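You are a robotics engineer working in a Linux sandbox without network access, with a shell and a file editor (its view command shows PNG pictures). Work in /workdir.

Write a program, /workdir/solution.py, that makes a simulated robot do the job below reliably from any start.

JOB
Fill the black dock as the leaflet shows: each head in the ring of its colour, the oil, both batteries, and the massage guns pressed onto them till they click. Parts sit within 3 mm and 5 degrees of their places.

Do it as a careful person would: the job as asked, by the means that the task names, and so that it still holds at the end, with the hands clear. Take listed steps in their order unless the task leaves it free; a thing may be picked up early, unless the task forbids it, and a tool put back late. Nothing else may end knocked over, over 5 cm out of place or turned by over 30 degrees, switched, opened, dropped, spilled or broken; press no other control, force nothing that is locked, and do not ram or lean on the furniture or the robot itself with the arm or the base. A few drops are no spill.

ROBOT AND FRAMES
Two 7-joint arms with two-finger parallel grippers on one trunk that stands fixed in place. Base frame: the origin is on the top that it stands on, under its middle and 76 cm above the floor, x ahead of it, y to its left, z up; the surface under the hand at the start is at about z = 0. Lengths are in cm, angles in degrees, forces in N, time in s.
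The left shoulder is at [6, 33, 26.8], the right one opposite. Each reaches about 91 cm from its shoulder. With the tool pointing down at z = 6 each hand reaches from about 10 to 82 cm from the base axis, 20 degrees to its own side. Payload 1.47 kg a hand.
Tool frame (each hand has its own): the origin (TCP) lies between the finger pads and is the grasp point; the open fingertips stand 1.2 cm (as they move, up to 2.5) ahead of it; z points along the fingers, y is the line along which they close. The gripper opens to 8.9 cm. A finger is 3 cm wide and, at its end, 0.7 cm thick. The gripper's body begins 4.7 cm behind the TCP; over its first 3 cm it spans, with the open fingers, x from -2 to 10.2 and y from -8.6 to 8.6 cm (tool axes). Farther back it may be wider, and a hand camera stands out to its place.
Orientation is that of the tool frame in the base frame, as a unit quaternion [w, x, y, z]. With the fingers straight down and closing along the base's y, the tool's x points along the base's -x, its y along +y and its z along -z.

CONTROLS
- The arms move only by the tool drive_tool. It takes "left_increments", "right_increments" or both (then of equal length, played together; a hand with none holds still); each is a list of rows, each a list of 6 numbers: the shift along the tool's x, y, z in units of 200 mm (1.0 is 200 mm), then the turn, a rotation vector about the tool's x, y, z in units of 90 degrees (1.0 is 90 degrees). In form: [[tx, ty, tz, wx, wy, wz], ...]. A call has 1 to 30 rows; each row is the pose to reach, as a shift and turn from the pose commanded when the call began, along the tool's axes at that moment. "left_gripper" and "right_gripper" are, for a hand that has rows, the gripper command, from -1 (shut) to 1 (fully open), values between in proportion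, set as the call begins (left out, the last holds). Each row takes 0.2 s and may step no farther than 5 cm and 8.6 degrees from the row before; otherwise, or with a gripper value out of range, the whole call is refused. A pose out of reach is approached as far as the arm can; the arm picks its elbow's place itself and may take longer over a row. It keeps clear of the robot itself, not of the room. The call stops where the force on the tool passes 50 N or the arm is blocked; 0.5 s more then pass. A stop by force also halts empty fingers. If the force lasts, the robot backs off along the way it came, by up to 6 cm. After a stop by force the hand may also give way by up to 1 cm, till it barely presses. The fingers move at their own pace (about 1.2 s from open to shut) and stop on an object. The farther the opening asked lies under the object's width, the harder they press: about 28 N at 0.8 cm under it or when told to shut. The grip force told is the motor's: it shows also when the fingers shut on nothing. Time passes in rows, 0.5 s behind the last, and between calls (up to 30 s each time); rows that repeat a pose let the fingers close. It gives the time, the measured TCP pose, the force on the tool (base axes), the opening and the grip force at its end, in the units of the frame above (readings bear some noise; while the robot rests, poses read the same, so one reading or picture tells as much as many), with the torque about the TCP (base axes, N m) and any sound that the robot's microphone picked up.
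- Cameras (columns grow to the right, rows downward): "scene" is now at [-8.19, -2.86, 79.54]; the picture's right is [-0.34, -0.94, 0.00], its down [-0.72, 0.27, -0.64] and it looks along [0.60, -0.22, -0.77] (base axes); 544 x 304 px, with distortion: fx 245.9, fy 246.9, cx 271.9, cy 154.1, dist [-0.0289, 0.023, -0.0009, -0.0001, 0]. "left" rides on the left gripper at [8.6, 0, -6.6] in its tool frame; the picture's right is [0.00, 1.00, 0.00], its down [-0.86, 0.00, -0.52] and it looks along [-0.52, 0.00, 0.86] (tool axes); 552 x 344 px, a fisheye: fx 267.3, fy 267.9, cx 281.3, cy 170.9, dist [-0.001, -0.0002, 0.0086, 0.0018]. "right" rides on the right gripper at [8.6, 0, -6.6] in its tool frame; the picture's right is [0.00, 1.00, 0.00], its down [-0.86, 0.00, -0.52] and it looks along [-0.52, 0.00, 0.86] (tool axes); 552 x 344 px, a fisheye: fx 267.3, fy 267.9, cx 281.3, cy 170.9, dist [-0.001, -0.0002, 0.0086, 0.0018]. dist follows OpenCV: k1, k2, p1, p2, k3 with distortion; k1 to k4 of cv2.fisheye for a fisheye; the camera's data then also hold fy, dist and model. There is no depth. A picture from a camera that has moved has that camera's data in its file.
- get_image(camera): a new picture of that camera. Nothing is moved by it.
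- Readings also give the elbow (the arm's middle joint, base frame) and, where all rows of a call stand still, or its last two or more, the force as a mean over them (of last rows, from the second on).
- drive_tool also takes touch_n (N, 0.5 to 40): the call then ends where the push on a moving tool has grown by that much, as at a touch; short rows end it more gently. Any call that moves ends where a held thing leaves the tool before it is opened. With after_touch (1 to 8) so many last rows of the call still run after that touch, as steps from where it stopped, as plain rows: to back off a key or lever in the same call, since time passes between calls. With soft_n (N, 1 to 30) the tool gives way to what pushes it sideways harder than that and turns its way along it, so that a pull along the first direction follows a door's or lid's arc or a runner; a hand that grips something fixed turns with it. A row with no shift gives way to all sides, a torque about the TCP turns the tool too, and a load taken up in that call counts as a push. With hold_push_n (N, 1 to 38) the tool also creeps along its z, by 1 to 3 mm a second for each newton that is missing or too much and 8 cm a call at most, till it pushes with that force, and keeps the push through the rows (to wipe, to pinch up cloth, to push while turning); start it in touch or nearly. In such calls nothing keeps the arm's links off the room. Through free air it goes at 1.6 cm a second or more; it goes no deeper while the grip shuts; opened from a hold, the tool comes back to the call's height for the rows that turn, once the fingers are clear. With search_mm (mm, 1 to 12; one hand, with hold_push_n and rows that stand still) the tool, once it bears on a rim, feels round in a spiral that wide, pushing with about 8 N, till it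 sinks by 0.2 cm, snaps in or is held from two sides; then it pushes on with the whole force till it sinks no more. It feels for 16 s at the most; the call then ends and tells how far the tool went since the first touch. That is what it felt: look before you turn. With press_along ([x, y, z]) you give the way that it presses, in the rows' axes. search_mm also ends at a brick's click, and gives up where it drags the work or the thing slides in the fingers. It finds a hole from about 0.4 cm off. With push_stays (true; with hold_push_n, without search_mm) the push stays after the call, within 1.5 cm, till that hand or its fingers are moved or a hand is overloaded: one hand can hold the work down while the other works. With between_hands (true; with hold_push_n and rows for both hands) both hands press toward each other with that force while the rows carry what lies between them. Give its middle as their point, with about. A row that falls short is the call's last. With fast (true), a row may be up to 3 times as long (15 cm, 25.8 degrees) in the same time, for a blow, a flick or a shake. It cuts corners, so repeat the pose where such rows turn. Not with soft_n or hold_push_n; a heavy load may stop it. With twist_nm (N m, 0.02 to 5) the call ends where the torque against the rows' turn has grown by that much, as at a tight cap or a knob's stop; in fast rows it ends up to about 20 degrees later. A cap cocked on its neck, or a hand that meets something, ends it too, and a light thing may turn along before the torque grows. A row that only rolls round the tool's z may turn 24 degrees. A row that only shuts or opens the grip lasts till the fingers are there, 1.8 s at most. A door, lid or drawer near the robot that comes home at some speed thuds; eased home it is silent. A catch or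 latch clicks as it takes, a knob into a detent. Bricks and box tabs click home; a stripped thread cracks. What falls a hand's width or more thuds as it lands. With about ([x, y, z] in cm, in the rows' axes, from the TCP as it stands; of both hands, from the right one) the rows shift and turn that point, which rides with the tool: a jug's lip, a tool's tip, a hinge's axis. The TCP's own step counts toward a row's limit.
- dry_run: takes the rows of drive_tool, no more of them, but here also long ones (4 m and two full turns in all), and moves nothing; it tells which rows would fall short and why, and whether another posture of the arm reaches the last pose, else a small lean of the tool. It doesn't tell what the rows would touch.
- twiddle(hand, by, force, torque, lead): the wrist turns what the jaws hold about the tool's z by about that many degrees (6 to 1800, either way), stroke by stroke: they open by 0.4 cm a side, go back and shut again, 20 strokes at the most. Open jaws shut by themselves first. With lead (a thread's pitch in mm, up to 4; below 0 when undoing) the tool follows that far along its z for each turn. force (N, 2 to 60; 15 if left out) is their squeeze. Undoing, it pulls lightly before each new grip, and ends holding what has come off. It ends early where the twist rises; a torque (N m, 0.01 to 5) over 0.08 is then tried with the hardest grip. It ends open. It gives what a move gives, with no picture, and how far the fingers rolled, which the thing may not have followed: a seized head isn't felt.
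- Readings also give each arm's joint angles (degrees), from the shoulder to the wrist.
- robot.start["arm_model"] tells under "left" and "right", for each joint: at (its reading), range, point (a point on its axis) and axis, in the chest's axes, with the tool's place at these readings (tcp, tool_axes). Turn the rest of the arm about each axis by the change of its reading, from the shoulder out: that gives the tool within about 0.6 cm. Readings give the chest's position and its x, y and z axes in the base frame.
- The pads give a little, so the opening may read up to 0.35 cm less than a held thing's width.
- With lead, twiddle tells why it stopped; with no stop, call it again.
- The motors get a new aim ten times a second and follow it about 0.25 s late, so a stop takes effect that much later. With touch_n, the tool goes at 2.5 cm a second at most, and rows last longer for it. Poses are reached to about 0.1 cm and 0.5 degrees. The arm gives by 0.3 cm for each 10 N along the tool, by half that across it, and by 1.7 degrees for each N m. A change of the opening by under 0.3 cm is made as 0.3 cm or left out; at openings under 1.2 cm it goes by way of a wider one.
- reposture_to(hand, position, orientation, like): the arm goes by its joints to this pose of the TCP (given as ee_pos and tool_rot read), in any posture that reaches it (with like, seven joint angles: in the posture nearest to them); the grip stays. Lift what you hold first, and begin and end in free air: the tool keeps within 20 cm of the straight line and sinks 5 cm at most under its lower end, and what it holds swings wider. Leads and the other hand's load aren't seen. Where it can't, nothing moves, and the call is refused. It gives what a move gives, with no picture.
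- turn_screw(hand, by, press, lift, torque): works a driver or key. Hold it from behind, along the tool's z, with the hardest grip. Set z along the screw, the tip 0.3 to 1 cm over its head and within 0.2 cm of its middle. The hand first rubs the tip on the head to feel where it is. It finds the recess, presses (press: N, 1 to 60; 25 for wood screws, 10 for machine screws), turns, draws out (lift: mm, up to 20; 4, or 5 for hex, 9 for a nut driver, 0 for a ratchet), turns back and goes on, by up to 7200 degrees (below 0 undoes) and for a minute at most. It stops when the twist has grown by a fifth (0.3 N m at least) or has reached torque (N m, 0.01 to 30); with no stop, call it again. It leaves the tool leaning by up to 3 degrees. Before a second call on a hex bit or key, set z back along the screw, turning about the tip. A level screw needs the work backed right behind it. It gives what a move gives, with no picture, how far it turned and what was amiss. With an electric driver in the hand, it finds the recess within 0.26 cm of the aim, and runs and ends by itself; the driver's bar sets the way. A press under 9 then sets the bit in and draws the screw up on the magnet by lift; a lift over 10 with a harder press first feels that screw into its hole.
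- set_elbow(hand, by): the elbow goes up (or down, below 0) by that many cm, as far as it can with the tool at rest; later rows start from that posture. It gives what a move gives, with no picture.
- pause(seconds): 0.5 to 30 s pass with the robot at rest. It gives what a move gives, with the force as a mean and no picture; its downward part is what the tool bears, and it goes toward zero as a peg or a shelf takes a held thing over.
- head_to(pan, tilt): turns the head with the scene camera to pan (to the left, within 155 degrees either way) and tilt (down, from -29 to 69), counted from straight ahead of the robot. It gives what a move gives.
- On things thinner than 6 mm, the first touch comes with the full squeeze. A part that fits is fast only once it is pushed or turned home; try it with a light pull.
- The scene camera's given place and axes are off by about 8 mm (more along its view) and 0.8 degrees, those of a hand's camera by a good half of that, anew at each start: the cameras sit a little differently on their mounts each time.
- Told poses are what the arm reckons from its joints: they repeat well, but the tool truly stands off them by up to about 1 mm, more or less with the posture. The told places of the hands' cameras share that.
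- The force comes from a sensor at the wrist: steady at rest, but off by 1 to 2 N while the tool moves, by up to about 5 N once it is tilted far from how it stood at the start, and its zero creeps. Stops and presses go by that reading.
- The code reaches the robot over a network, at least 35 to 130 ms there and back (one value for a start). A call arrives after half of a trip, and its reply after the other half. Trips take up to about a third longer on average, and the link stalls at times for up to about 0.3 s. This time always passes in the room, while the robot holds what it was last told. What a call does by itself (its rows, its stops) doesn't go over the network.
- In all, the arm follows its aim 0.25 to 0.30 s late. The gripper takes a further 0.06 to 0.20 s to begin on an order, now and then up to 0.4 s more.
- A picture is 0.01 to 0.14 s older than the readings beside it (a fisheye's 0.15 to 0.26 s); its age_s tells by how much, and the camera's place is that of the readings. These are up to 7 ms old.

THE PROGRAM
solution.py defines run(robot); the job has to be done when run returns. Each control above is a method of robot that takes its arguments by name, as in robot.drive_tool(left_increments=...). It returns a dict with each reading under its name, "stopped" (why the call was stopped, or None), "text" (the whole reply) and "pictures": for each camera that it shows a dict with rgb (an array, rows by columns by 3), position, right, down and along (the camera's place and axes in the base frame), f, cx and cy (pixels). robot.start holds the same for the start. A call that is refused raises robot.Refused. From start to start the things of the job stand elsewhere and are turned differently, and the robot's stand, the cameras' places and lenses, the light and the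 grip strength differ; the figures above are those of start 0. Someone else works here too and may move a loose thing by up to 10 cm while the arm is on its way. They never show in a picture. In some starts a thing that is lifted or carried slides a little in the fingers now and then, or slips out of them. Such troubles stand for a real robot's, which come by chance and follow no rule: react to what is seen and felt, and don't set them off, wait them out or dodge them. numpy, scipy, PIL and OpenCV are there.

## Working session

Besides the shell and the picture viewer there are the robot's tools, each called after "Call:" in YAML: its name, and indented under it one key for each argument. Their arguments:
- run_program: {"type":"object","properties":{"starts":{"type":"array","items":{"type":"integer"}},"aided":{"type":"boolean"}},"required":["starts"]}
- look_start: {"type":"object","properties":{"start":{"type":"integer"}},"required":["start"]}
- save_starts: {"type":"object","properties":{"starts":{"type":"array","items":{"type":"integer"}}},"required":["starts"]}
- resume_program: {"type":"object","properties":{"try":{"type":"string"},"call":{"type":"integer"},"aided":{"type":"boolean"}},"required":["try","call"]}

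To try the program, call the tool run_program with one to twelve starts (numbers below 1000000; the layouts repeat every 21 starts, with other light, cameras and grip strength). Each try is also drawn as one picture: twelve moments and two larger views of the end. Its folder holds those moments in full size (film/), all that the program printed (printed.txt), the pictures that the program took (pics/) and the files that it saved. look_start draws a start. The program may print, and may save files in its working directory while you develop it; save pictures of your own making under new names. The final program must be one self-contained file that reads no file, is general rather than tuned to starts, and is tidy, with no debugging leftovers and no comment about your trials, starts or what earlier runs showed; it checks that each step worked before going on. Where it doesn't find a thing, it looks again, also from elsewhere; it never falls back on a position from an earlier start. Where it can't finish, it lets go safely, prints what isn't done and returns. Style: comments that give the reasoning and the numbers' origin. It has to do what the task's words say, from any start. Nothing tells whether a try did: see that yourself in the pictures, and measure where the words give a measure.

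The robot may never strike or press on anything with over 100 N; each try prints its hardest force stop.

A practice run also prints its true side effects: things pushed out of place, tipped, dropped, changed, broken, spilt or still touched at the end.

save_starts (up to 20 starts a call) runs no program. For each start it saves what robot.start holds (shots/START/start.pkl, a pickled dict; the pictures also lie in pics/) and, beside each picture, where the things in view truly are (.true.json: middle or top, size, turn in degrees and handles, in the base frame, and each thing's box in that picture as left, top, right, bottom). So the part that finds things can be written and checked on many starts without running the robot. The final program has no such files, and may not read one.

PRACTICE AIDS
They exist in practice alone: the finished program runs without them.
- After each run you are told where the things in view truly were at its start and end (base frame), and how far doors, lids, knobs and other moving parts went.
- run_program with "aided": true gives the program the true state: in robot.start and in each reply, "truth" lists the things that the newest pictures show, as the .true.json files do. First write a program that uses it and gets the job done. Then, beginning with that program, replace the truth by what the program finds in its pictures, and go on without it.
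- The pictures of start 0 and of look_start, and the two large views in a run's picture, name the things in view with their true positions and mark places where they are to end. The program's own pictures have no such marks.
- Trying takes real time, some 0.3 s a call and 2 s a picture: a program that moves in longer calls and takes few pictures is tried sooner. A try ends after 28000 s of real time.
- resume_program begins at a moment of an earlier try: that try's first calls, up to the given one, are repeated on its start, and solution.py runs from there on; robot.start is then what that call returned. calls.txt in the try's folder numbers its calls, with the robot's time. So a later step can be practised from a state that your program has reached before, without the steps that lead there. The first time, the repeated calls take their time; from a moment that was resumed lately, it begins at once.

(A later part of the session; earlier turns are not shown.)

```bash
cd /workdir; ls; wc -l src/*.py tools/*.py; cat src/a_geometry.py src/b_shapes.py
```

```text
pics
runs
shots
solution.py
src
start0
tools
v
   138 src/a_geometry.py
   194 src/b_shapes.py
   269 src/c_arm.py
   387 src/d_vision.py
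   147 src/e_world.py
   143 src/f_plan.py
    92 tools/base.py
    35 tools/collect.py
    37 tools/dev.py
    53 tools/e1.py
    50 tools/e2.py
    15 tools/e3.py
     8 tools/ed.py
    12 tools/lay.py
    82 tools/meas.py
    16 tools/mont.py
    16 tools/pk.py
    20 tools/rect.py
    85 tools/shapefit.py
    39 tools/shapes0.py
    20 tools/t1.py
    19 tools/t_fix.py
     8 tools/t_lab.py
    42 tools/t_plan.py
    23 tools/t_search.py
    55 tools/vis0.py
  2005 total
import collections
import copy
import functools
import heapq
import itertools

import cv2
import numpy as np
from scipy.spatial import ConvexHull, cKDTree
from scipy.spatial.transform import Rotation

# ---------------------------------------------------------------------------------------------
# Geometry. Lengths are in cm, angles in degrees, poses are 4 x 4 matrices.
# ---------------------------------------------------------------------------------------------

X, Y, Z = np.eye(3)


def unit(v):
    return v / (np.linalg.norm(v, axis=-1, keepdims=True) + 1e-12)


def pose(position=(0, 0, 0), axes=np.eye(3)):
    result = np.eye(4)
    result[:3, :3], result[:3, 3] = axes, position
    return result


def turn(axis, degrees):
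    return pose(axes=Rotation.from_rotvec(axis * np.radians(degrees)).as_matrix())


def inverse(p):
    return pose(-p[:3, 3] @ p[:3, :3], p[:3, :3].T)


def apply(p, points):
    return points @ p[:3, :3].T + p[:3, 3]


def apply_all(poses, point):
    return poses[:, :3, :3] @ point + poses[:, :3, 3]


def spin(p):
    """A pose's turn as a rotation vector, in radians."""
    return Rotation.from_matrix(p[:3, :3]).as_rotvec()


def angle_between(a, b):
    return np.degrees(np.arccos(np.clip(unit(a) @ unit(b), -1, 1)))


def heading(v):
    return np.degrees(np.arctan2(v[1], v[0]))


def wrap(degrees, period=360):
    return (degrees + period / 2) % period - period / 2


def gap(a, b):
    """The distance and the angle between two poses."""
    cosine = (np.trace(a[:3, :3].T @ b[:3, :3]) - 1) / 2
    return np.linalg.norm(a[:3, 3] - b[:3, 3]), np.degrees(np.arccos(np.clip(cosine, -1, 1)))


class Solid:
    """A convex piece of one colour, kept as its corners and as the planes of its faces."""

    def __init__(self, colour, corners):
        hull = ConvexHull(corners)
        self.colour = colour
        self.corners = hull.points[hull.vertices]
        self.triangles = hull.points[hull.simplices]
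        self.normals = hull.equations[:, :3]
        self.planes = np.unique(hull.equations.round(4), axis=0)
        self.centre = (self.corners.min(0) + self.corners.max(0)) / 2
        self.radius = np.linalg.norm(self.corners - self.centre, axis=1).max()

    def distance(self, points):
        """How far points lie outside (below 0: inside); off a corner it errs on the near side."""
        return (points @ self.planes[:, :3].T + self.planes[:, 3]).max(1)

    def entry(self, eye, rays):
        """How far from the eye each ray enters the piece (inf: it passes by)."""
        depth = np.full(len(rays), np.inf)
        to_centre = self.centre - eye
        near = np.flatnonzero(to_centre @ to_centre - (rays @ to_centre) ** 2 < self.radius ** 2)
        if len(near):
            slope = rays[near] @ self.planes[:, :3].T + 1e-12
            reach = -(self.planes[:, :3] @ eye + self.planes[:, 3]) / slope
            first = np.where(slope < 0, reach, 0).max(1)
            last = np.where(slope > 0, reach, np.inf).min(1)
            depth[near] = np.where(first < last, first, np.inf)
        return depth

    def sample(self, spacing):
        """Points about that far apart on the surface, and their normals."""
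        points, normals = [], []
        for (a, b, c), normal in zip(self.triangles, self.normals):
            count = int(max(np.linalg.norm(b - a), np.linalg.norm(c - a)) / spacing * 2) + 2
            u, v = (np.mgrid[:count, :count].reshape(2, -1, 1) + 0.3) / count
            points.append((a + u * (b - a) + v * (c - a))[(u + v)[:, 0] < 1])
            normals.append(np.tile(normal, (len(points[-1]), 1)))
        points, normals = np.vstack(points), np.vstack(normals)
        cells = np.c_[np.floor(points / spacing), np.round(0.8 * normals)]
        keep = np.unique(cells, axis=0, return_index=True)[1]
        return points[keep], normals[keep]


def section(z, width, depth, corner=None):
    """A level outline about the z axis: an ellipse, or a rectangle with rounded corners."""
    a = np.radians(np.arange(28) * 360 / 28 + 180 / 28)
    c, s = np.cos(a), np.sin(a)
    if corner is None:
        return np.c_[width / 2 * c, depth / 2 * s, np.full(28, z)] * [1.004, 1.004, 1]
    return np.c_[np.sign(c) * (width / 2 - corner) + corner * c,
                 np.sign(s) * (depth / 2 - corner) + corner * s, np.full(28, z)]


def loft(colour, sections, at=np.eye(4)):
    return Solid(colour, apply(at, np.vstack([section(*s) for s in sections])))


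def lathe(colour, profile, at=np.eye(4)):
    """A turned piece from (height, radius) pairs."""
    return loft(colour, [(z, 2 * r, 2 * r) for z, r in profile], at)


def egg(z, radius, half_height, start=-80):
    """The profile of an ellipsoid, from the latitude start to its top."""
    a = np.radians(np.linspace(start, 84, 10))
    return list(zip(z + half_height * np.sin(a), radius * np.cos(a)))


def block(colour, xs, ys, zs):
    return Solid(colour, np.array(list(itertools.product(xs, ys, zs)), float))


# ---------------------------------------------------------------------------------------------
# The things of the job, as measured from pictures and by touch. Each has its origin under its
# middle (a gun: under its handle) and its z upward when it stands as it does in the dock.
# ---------------------------------------------------------------------------------------------

class Shape:
    """Convex pieces, and points spread evenly over their outer surface.

    key: the colour by which it is sought. period: the turn about z after which it looks the
    same (0: it is round). rests: the ways it can lie besides standing, as turns from upright.
    """

    def __init__(self, solids, key=None, period=360, rests=(), spacing=0.4):
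        self.solids, self.key, self.period = solids, key, period
        self.rests = [np.eye(4)] + [turn(*rest) for rest in rests]
        self.corners = np.vstack([solid.corners for solid in solids])
        self.centre = (self.corners.min(0) + self.corners.max(0)) / 2
        self.radius = np.linalg.norm(self.corners - self.centre, axis=1).max()
        self.height = self.corners[:, 2].max()
        self.spacing = spacing

    def skin(self):
        """Points on the outer surface, their normals and their colours."""
        points, normals, colours = [], [], []
        for solid in self.solids:
            p, n = solid.sample(self.spacing)
            bare = np.ones(len(p), bool)
            for other in self.solids:
                if other is not solid:
                    bare &= other.distance(p + 0.01 * n) > 0
            points.append(p[bare])
            normals.append(n[bare])
            colours += [solid.colour] * bare.sum()
        return np.vstack(points), np.vstack(normals), np.array(colours)

    def marks(self):
        """Some 200 points of the skin. Small patches and the key colour count for more."""
        colours = self.skin[2]
        groups = [np.flatnonzero(colours == colour) for colour in sorted(set(colours) - {''})]
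        shares = np.array([len(group) ** 0.5 for group in groups])
        key = sorted(set(colours) - {''}).index(self.key)
        shares[key] = max(shares[key], 0.4 * shares.sum())
        draw = np.random.default_rng(0)
        keep = np.hstack([draw.permutation(group)[:int(200 * share / shares.sum())]
                          for group, share in zip(groups, shares)])
        return [values[keep] for values in self.skin]

    def halo(self):
        """Some 200 points outside the shape's hull, at various distances, and their normals."""
        points, normals = Solid('', self.corners).sample(self.spacing)
        flanks = 1 + 9 * (abs(normals[:, 2]) < 0.7)     # they make the outline as seen from above
        keep = np.random.default_rng(0).choice(len(points), 200, p=flanks / flanks.sum())
        away = np.linspace(0.5, 4, 200)[:, None] * self.spacing
        return points[keep] + away * normals[keep], normals[keep]


def head(colour, crown, period=0, rests=((Y, 90), (Y, 180))):
    """All heads share a black stem and a collar of their own colour."""
    stem = lathe('black', [(0, 0.55), (0.2, 0.7), (2.2, 0.7)])
    collar = lathe(colour, [(2.2, 1.1), (3.0, 1.1)])
    return Shape([stem, collar] + crown, colour, period, rests)


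def rod(colour, start, end, radius):
    sphere = lathe(colour, egg(0, radius, radius)).corners
    return Solid(colour, np.r_[sphere + start, sphere + end])


def fork_crown():
    crown = [rod('blue', (-0.95, 0, 3.4), (0.95, 0, 3.4), 0.62)]
    for side in (-1, 1):
        crown += [rod('blue', (side * 0.95, 0, 3.4), (side * 1.43, 0, 4.0), 0.62),
                  rod('blue', (side * 1.43, 0, 4.0), (side * 1.43, 0, 5.7), 0.63),
                  lathe('blue', egg(5.75, 0.76, 0.76), pose((side * 1.43, 0, 0)))]
    return crown


BARREL_HEIGHT = 8.6
BARREL = pose((0, 0, BARREL_HEIGHT)) @ turn(X, 90)      # its z runs toward the nose, the gun's -y
BATTERY_SHOULDER = 5.5

SHAPES = {
    'cushion': head('white', [lathe('white', [(3.0, 1.3), (3.3, 1.7), (3.95, 1.7), (4.25, 1.4)]),
                              lathe('white', [(4.15, 1.4), (4.45, 1.7), (5.15, 1.7), (5.45, 1.4)]),
                              lathe('white', [(5.35, 1.4), (5.65, 1.65), (5.95, 1.65), (6.15, 1.45)])]),
    'wedge': head('yellow', [loft('yellow', [(2.9, 2.1, 2.1), (4.0, 3.55, 2.2), (5.3, 4.06, 1.22),
                                             (6.4, 4.24, 0.36, 0.15)])], 180, [(X, 88)]),
    'fork': head('blue', fork_crown(), 180, [(X, 95)]),
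    'bullet': head('red', [lathe('red', egg(3.46, 1.2, 3.42, -10))], rests=[(Y, 82)]),
    'flat': head('green', [lathe('green', [(3.0, 1.1), (3.6, 1.89), (5.05, 1.89), (5.15, 1.82)])]),
    'ball': head('orange', [lathe('orange', egg(4.8, 2.09, 2.09, -62) + egg(4.8, 2.09, 2.09, -54))],
                 rests=[(Y, 72)]),
    'oil': Shape([lathe('purple', [(0, 1.6), (0.1, 1.7), (2.55, 1.7)]),
                  lathe('white', [(2.55, 1.7), (7.1, 1.7)]),
                  lathe('purple', [(7.1, 1.7), (7.5, 1.66), (8.2, 1.38), (8.4, 0.8)]),
                  lathe('white', [(8.4, 1.05), (9.95, 1.05)])], 'purple', 0, [(Y, 90)]),
    'battery': Shape([loft('teal', [(0, 3.4, 4.0, 0.85), (BATTERY_SHOULDER, 3.4, 4.0, 0.85)]),
                      loft('black', [(BATTERY_SHOULDER, 2.18, 2.76, 0.4), (7.0, 2.18, 2.76, 0.4),
                                     (7.2, 2.0, 2.56, 0.4)]),
                      block('', (-0.7, 0.7), (-0.8, 0.8), (7.2, 7.22))], 'teal', 180, [(X, 90), (Y, 90)]),
    'gun': Shape([loft('black', [(0, 3.42, 4.06, 0.95), (4.3, 3.28, 3.7, 0.95)]),
                  loft('black', [(4.3, 3.28, 3.7, 0.95), (7.6, 3.42, 4.06, 0.95)]),
                  lathe('grey', [(-5.2, 2.4), (-5.1, 2.5), (1.25, 2.5)], BARREL),
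                  lathe('teal', [(1.25, 2.5), (1.7, 2.5)], BARREL),
                  lathe('grey', [(1.7, 2.5), (3.1, 2.5), (4.05, 2.17), (4.75, 1.47)], BARREL),
                  lathe('steel', [(4.75, 1.02), (6.15, 1.02)], BARREL),
                  lathe('black', [(-5.23, 1.5), (-5.2, 1.5)], BARREL)],
                 'teal', 360, [(Y, 90), (Y, -90), (X, -90)], 0.5),
}

# The dock's places in the leaflet's order. All holes end 0.8 cm over the table. In these poses
# the fork and the wedge lie along their row and the guns' noses point at the heads.
DOCK_TOP = 2.8
HOLE_FLOOR = 0.8
RINGS = {'cushion': (7.5, -1.4), 'wedge': (0, -1.4), 'fork': (-7.5, -1.4),
         'bullet': (7.5, -7.2), 'flat': (0, -7.2), 'ball': (-7.5, -7.2)}
WELL = (0, 6.0)
POCKETS = [(7.5, 6.0), (-7.5, 6.0)]
PLACES = ([(kind, pose((*xy, HOLE_FLOOR))) for kind, xy in [*RINGS.items(), ('oil', WELL)]]
          + [('battery', pose((*xy, HOLE_FLOOR))) for xy in POCKETS]
          + [('gun', pose((*xy, HOLE_FLOOR + BATTERY_SHOULDER))) for xy in POCKETS])


def dock_solids():
    """The slab, with rings and holes laid on it as thin discs. A blank colour may look any way."""
    solids = [block('slate', (-11.8, 11.8), (-10, 10), (0, DOCK_TOP))]
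    rings = [(SHAPES[kind].key, xy, 1.68, 1.0) for kind, xy in RINGS.items()]
    for colour, xy, outer, inner in rings + [('', WELL, 2.1, 1.85)]:
        at = pose((*xy, DOCK_TOP))
        solids += [lathe(colour, [(0, outer), (0.02, outer)], at),
                   lathe('black', [(0, inner), (0.04, inner)], at)]
    return solids + [loft('', [(0, 4.1, 4.7, 1), (0.02, 4.1, 4.7, 1)], pose((*xy, DOCK_TOP)))
                     for xy in POCKETS]


def tray_solids():
    """The floor, a peg for a gun, three sockets for heads on the side far from the robot, the rim."""
    solids = [loft('tray', [(0, 27.2, 17.7, 1.2), (0.4, 27.2, 17.7, 1.2)]),
              block('tray', (-2.1, 2.1), (3, 5), (0, 1.9))]
    solids += [lathe('tray', [(0, 1.15), (1.9, 1.15)], pose((x, -4.7, 0))) for x in (-8, 0, 8)]
    for side in (-1, 1):
        solids += [block('tray', (-12.8, 12.8), (side * 8.4, side * 8.85), (0, 1.3)),
                   block('tray', (side * 13.15, side * 13.6), (-8.1, 8.1), (0, 1.3))]
    return solids


SHAPES['dock'] = Shape(dock_solids(), 'slate', spacing=0.6)
SHAPES['tray'] = Shape(tray_solids(), 'tray', 180, spacing=0.8)
SHAPES['leaflet'] = Shape([Solid('paper', np.array([(x, y, z) for x in (-21, 21) for y, z in
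                                                    ((-9.65, 0), (0, 26.5), (9.65, 0))]))],
                          'paper', 180, spacing=1.5)


class Thing:
    def __init__(self, kind, where, shape=None):
        self.kind, self.pose, self.shape = kind, where, shape or SHAPES[kind]
        self.riders = []            # the things that go along when this one is moved

    def move_to(self, where):
        for rider in self.riders:
            rider.pose = where @ inverse(self.pose) @ rider.pose
        self.pose = where

    @property
    def centre(self):
        return apply(self.pose, self.shape.centre)

    @property
    def tilt(self):
        return angle_between(self.pose[:3, 2], Z)

    @property
    def points(self):
        return apply(self.pose, self.shape.skin[0])

    def distance(self, points):
        local = apply(inverse(self.pose), points)
        return np.min([solid.distance(local) for solid in self.shape.solids], axis=0)


def floor_under(points, scene):
    """The height of what a part would stand on at these points."""
    floors = np.zeros(len(points))
    for thing in scene:
        if thing.kind in ('tray', 'dock'):
            base = thing.shape.solids[0]
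            inside = base.distance(apply(inverse(thing.pose), points) * (1, 1, 0) + base.centre) < 0
            floors[inside] = base.corners[:, 2].max()
    return floors
```

```bash
cd /workdir; cat src/c_arm.py
```

```text
# ---------------------------------------------------------------------------------------------
# The arms: kinematics, the room that they take up, and moves.
# ---------------------------------------------------------------------------------------------

# The joints of an arm stretched upward, from its shoulder (robot.start["arm_model"]). They turn
# about z and y by turns; the left arm counts its z joints the other way round.
SHOULDERS = {'left': np.array([6, 33, 26.79]), 'right': np.array([6, -33, 26.79])}
JOINT_SIGNS = {'left': np.array([-1, 1, -1, 1, -1, 1, -1]), 'right': np.ones(7)}
JOINT_POINTS = np.array([(0, 0, 0), (0, 0, 0), (0, 0, 29.3), (5.25, 0, 29.3), (-2.5, 0, 63.55),
                         (-2.5, 0, 63.55), (-10.1, 0, 73.25)])
JOINT_AXES = np.array([Z, Y, Z, Y, Z, Y, Z])
STRETCHED_TOOL = pose((-10.1, 0, 88.24)) @ turn(Z, 180)
# The joints' ranges less 8 degrees: at a limit the robot swings its elbow to make up for it.
# The elbow (joint 4) is straight at 23 degrees, and is kept well bent.
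JOINT_LOW = np.array([-167, -108, -167, 45, -167, -87, -167])
JOINT_HIGH = np.array([167, 110, 167, 165, 167, 140, 167])
# The links' housings as chains of spheres: joint that carries them, radius, line of centres.
HOUSINGS = [(1, 5.0, [(0, 9, 4), (0, 8, 12), (0, 0, 14), (0, 0, 20)]),
            (2, 4.8, [(0, 0, 20), (4, 0, 29), (5.25, -6, 29.3)]),
            (3, 4.6, [(5.25, -10, 29.3), (-1.5, -9, 41), (-2.5, 0, 42), (-2.5, 0, 48)]),
            (4, 4.2, [(-2.5, 0, 48), (-2.5, -4, 63)]),
            (5, 4.3, [(-2.5, 0, 63.5), (-10.1, 0, 64), (-10.1, 0, 72)])]
SPHERES = [(joint, radius, point) for joint, radius, line in HOUSINGS
           for a, b in zip(line, line[1:]) for point in np.linspace(a, b, 4)]
SPHERE_JOINTS, SPHERE_RADII, SPHERE_CENTRES = map(np.array, zip(*SPHERES))

FULL_OPENING = 8.9
DOWN = turn(Y, 180)


def link_poses(side, joints):
    angles = np.radians(joints) * JOINT_SIGNS[side]
    steps = np.tile(np.eye(4), (7, 1, 1))
    steps[:, :3, :3] = Rotation.from_rotvec(JOINT_AXES * angles[:, None]).as_matrix()
    steps[:, :3, 3] = JOINT_POINTS - np.einsum('nij,nj->ni', steps[:, :3, :3], JOINT_POINTS)
    steps[0, :3, 3] += SHOULDERS[side]
    return np.array(list(itertools.accumulate(steps, np.matmul)))


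def follow(side, joints, path):
    """The joint angles along a path, or None if the arm cannot go it.

    The robot takes the least joint motion that does each step, so the same is done here.
    """
    postures = []
    for goal in path:
        for _ in range(6):
            links = link_poses(side, joints)
            tool = links[-1] @ STRETCHED_TOOL
            error = np.r_[(goal[:3, 3] - tool[:3, 3]) / 100, spin(goal @ inverse(tool))]
            if np.abs(error).max() < 2e-3:
                break
            axes = np.einsum('nij,nj->ni', links[:, :3, :3], JOINT_AXES)
            points = np.einsum('nij,nj->ni', links[:, :3, :3], JOINT_POINTS) + links[:, :3, 3]
            jacobian = np.c_[np.cross(axes, tool[:3, 3] - points) / 100, axes].T * JOINT_SIGNS[side]
            step = jacobian.T @ np.linalg.solve(jacobian @ jacobian.T + 1e-5 * np.eye(6), error)
            joints = joints + np.degrees(step)
        else:
            return None
        if (joints < JOINT_LOW).any() or (joints > JOINT_HIGH).any():
            return None
        postures.append(joints)
    return postures


def fingertip(opening):
    """How far the fingertips stand ahead of the TCP: they swing on links 5.5 cm long."""
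    return np.sqrt(5.5 ** 2 - (opening / 2 - 0.9) ** 2) - 3.0


@functools.lru_cache(None)
def gripper(tenths):
    """The gripper in the tool frame, opened by so many tenths of a cm."""
    inner, tip = tenths / 20, fingertip(tenths / 10)
    solids = [block('robot', (-2.5, 2.5), (-5.2, 5.2), (-9, -4.7)),
              block('robot', (-3.8, 3.8), (-5.2, 5.2), (-15, -7)),
              block('robot', (-6, -3), (-1.8, 1.8), (-12, -8)),
              block('robot', (3.8, 8), (-1.5, 1.5), (-13, -9.5)),
              block('robot', (7.5, 11.5), (-1.6, 1.6), (-10.5, -6.4))]
    fingers = []
    for side in (-1, 1):
        for half_width, outline in (
                (1.6, [(0, 0), (0.75, 0), (1.4, -1.3), (1.4, -4), (0, -4)]),
                (1.3, [(0, -3.9), (1.6, -3.3), (4.9, -7), (4.9, -8.5), (-1, -7)])):
            fingers.append(Solid('robot', np.array([(x, side * (inner + y), tip + z)
                                                    for x in (-half_width, half_width)
                                                    for y, z in outline])))
    return Shape(fingers), Shape(solids, spacing=1.0)


def gripper_points(opening):
    return np.vstack([shape.skin[0] for shape in gripper(round(opening * 10))])


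def hand_pose(position, yaw, lean=(0, 0, 0)):
    """A tool that points down, turned by yaw (180: its camera away from the robot), then leant."""
    leaning = Rotation.from_rotvec(lean, degrees=True).as_matrix()
    return pose(position, leaning) @ turn(Z, yaw) @ DOWN


def yaw_and_lean(tool):
    lean = unit(np.cross(-Z, tool[:3, 2])) * angle_between(-Z, tool[:3, 2])
    return heading(Rotation.from_rotvec(-lean, degrees=True).apply(-tool[:3, 0])), lean


def shifted(p, by):
    return pose(by) @ p


def glide(start, goal, long_way=False, step=2.8):
    """Poses from start to goal, easing in and out.

    The fastest step is 1.5 times the mean one, so that rows keep under 5 cm and 8.6 degrees.
    """
    (yaw0, lean0), (yaw1, lean1) = yaw_and_lean(start), yaw_and_lean(goal)
    swing = wrap(yaw1 - yaw0)
    swing -= 360 * np.sign(swing) * long_way
    shift = goal[:3, 3] - start[:3, 3]
    count = int(max(np.linalg.norm(shift) / step,
                    (abs(swing) + np.linalg.norm(lean1 - lean0)) / 5.4)) + 2
    t = np.arange(1, count + 1) / count
    return [hand_pose(start[:3, 3] + s * shift, yaw0 + s * swing, lean0 + s * (lean1 - lean0))
            for s in t * t * (3 - 2 * t)]


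class Room:
    """Tells how far the robot keeps from the table, a set of things and loose points."""

    FAR = 3.0

    def __init__(self, things, points):
        self.things = things
        clouds = [thing.points for thing in things] + [points]
        self.owners = np.repeat(np.arange(len(clouds)), [len(cloud) for cloud in clouds])
        self.tree = cKDTree(np.vstack(clouds))

    def clearance(self, points):
        distance, nearest = self.tree.query(points, distance_upper_bound=self.FAR)
        least = min(distance.min(), points[:, 2].min(), self.FAR)
        # Close to a thing its skin's points are too far apart to tell, so its faces are asked.
        owners = self.owners[nearest[distance < 1]]
        for owner in np.unique(owners[owners < len(self.things)]):
            least = min(least, self.things[owner].distance(points[distance < 1][owners == owner]).min())
        return least

    def arm_clearance(self, side, joints):
        links = link_poses(side, joints)[SPHERE_JOINTS]
        centres = np.einsum('nij,nj->ni', links[:, :3, :3], SPHERE_CENTRES) + links[:, :3, 3]
        distance = self.tree.query(centres, distance_upper_bound=10)[0]
        return (np.minimum(distance, centres[:, 2]) - SPHERE_RADII).min()


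class Setback(Exception):
    """A step did not work; the robot looks again and tries anew."""


class Arm:
    # Where an arm waits: over its own side, high enough to clear the leaflet (26.5 cm) even
    # where reposture_to sinks by 5 cm, and with the elbow up.
    HOMES = {'left': ((45, 40, 36), (-10, -15, 0, 112, 0, 84, -10)),
             'right': ((48, -48, 36), (-20, -5, 0, 102, 0, 83, -20))}

    def __init__(self, robot, side, readings):
        self.robot, self.side, self.readings = robot, side, readings
        self.home = hand_pose(self.HOMES[side][0], 180)
        self.mount = np.eye(4)      # the camera's true pose from its told one
        self.load = None            # the Thing in the fingers
        self.hold = None            # its pose in the tool frame

    def reading(self, name):
        return np.array(self.readings[f'{self.side}_{name}'], float)

    @property
    def tool(self):
        w, x, y, z = self.reading('tool_rot')
        return pose(self.reading('ee_pos'), Rotation.from_quat([x, y, z, w]).as_matrix())

    @property
    def joints(self):
        return self.reading('joint angles')

    @property
    def opening(self):
        return float(np.clip(self.reading('width'), 0, FULL_OPENING))

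    def call(self, control, **arguments):
        reply = getattr(self.robot, control)(**arguments)
        self.readings.update(reply)
        return reply

    def drive(self, path, opening=None, **options):
        """Send the tool along poses. Returns the last reply, which tells of any stop."""
        if opening is not None:
            options[f'{self.side}_gripper'] = float(np.clip(2 * opening / FULL_OPENING - 1, -1, 1))
        base = self.tool
        for first in range(0, len(path), 30):
            steps = [inverse(base) @ p for p in path[first:first + 30]]
            rows = [[*(step[:3, 3] / 20).tolist(), *(spin(step) / (np.pi / 2)).tolist()]
                    for step in steps]
            reply = self.call('drive_tool', **{f'{self.side}_increments': rows}, **options)
            if reply['stopped']:
                break
            base = base @ steps[-1]
        return reply

    def go(self, path, opening=None):
        """Go through free air. The last pose is repeated till the arm has caught up with it."""
        stopped = self.drive(path + [path[-1]] * 2, opening)['stopped']
        if stopped:
            raise Setback(stopped)
        if gap(self.tool, path[-1])[0] > 1:
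            raise Setback(f'the {self.side} arm fell short of a pose')

    def move(self, goal, opening=None):
        self.go(glide(self.tool, goal), opening)

    def feel(self, goal, force, step=0.5):
        """Go straight toward goal till something is met. Returns how much of the way is left."""
        start = self.tool
        count = int(gap(start, goal)[0] / step) + 1
        self.drive([pose(p, goal[:3, :3]) for p in
                    np.linspace(start[:3, 3], goal[:3, 3], count + 1)[1:]] + [goal], touch_n=force)
        return (goal[:3, 3] - self.tool[:3, 3]) @ unit(goal[:3, 3] - start[:3, 3])

    def set_fingers(self, opening):
        self.drive([self.tool] * 2, opening)

    def unfold(self):
        """Rise and go home by the joints, which also puts the elbow back up."""
        position, joints = self.HOMES[self.side]
        self.move(shifted(self.tool, Z * max(position[2] - self.tool[2, 3], 0)), FULL_OPENING)
        x, y, z, w = Rotation.from_matrix(self.home[:3, :3]).as_quat().tolist()
        self.call('reposture_to', hand=self.side, position=list(position), orientation=[w, x, y, z],
                  like=list(joints))

    def reaches(self, tool):
        """A quick first test: the wrist, 24.7 cm behind the TCP, gets 69 cm from the shoulder."""
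        return np.linalg.norm(apply(tool, -24.7 * Z) - SHOULDERS[self.side]) < 69

    def route(self, onward, room, opening, load=None, start=None):
        """A way up, across as low as is clear, and down, from which the poses onward can be gone.

        load: points of a carried thing in the tool frame. start: a pose and posture to begin at.
        Returns the way and the posture at the end of onward, or None.
        """
        (tool, joints), goal = start or (self.tool, self.joints), onward[0]
        points = gripper_points(opening)[::5]
        if load is not None:
            points = np.vstack([points, load[::3]])
        # Where the hand starts or ends close to something, it must at least come no closer.
        least = min([0.7] + [room.clearance(apply(p, points)) for p in (tool, goal)]) - 0.2
        lowest = max(tool[2, 3], goal[2, 3])
        for long_way in (False, True):
            for height in lowest + np.arange(0, max(38 - lowest, 1), 2):
                up, over = (shifted(p, Z * (height - p[2, 3])) for p in (tool, goal))
                across = glide(up, over, long_way)
                if any(room.clearance(apply(p, points)) < 1.5 for p in across):
                    continue
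                path = ((glide(tool, up) if height > tool[2, 3] else []) + across
                        + (glide(over, goal) if height > goal[2, 3] else []))
                postures = follow(self.side, joints, path + onward)
                if postures is None:
                    break
                if (all(room.arm_clearance(self.side, q) > 1 for q in postures)
                        and all(room.clearance(apply(p, points)) > least for p in path)):
                    return path, postures[-1]
        return None
```

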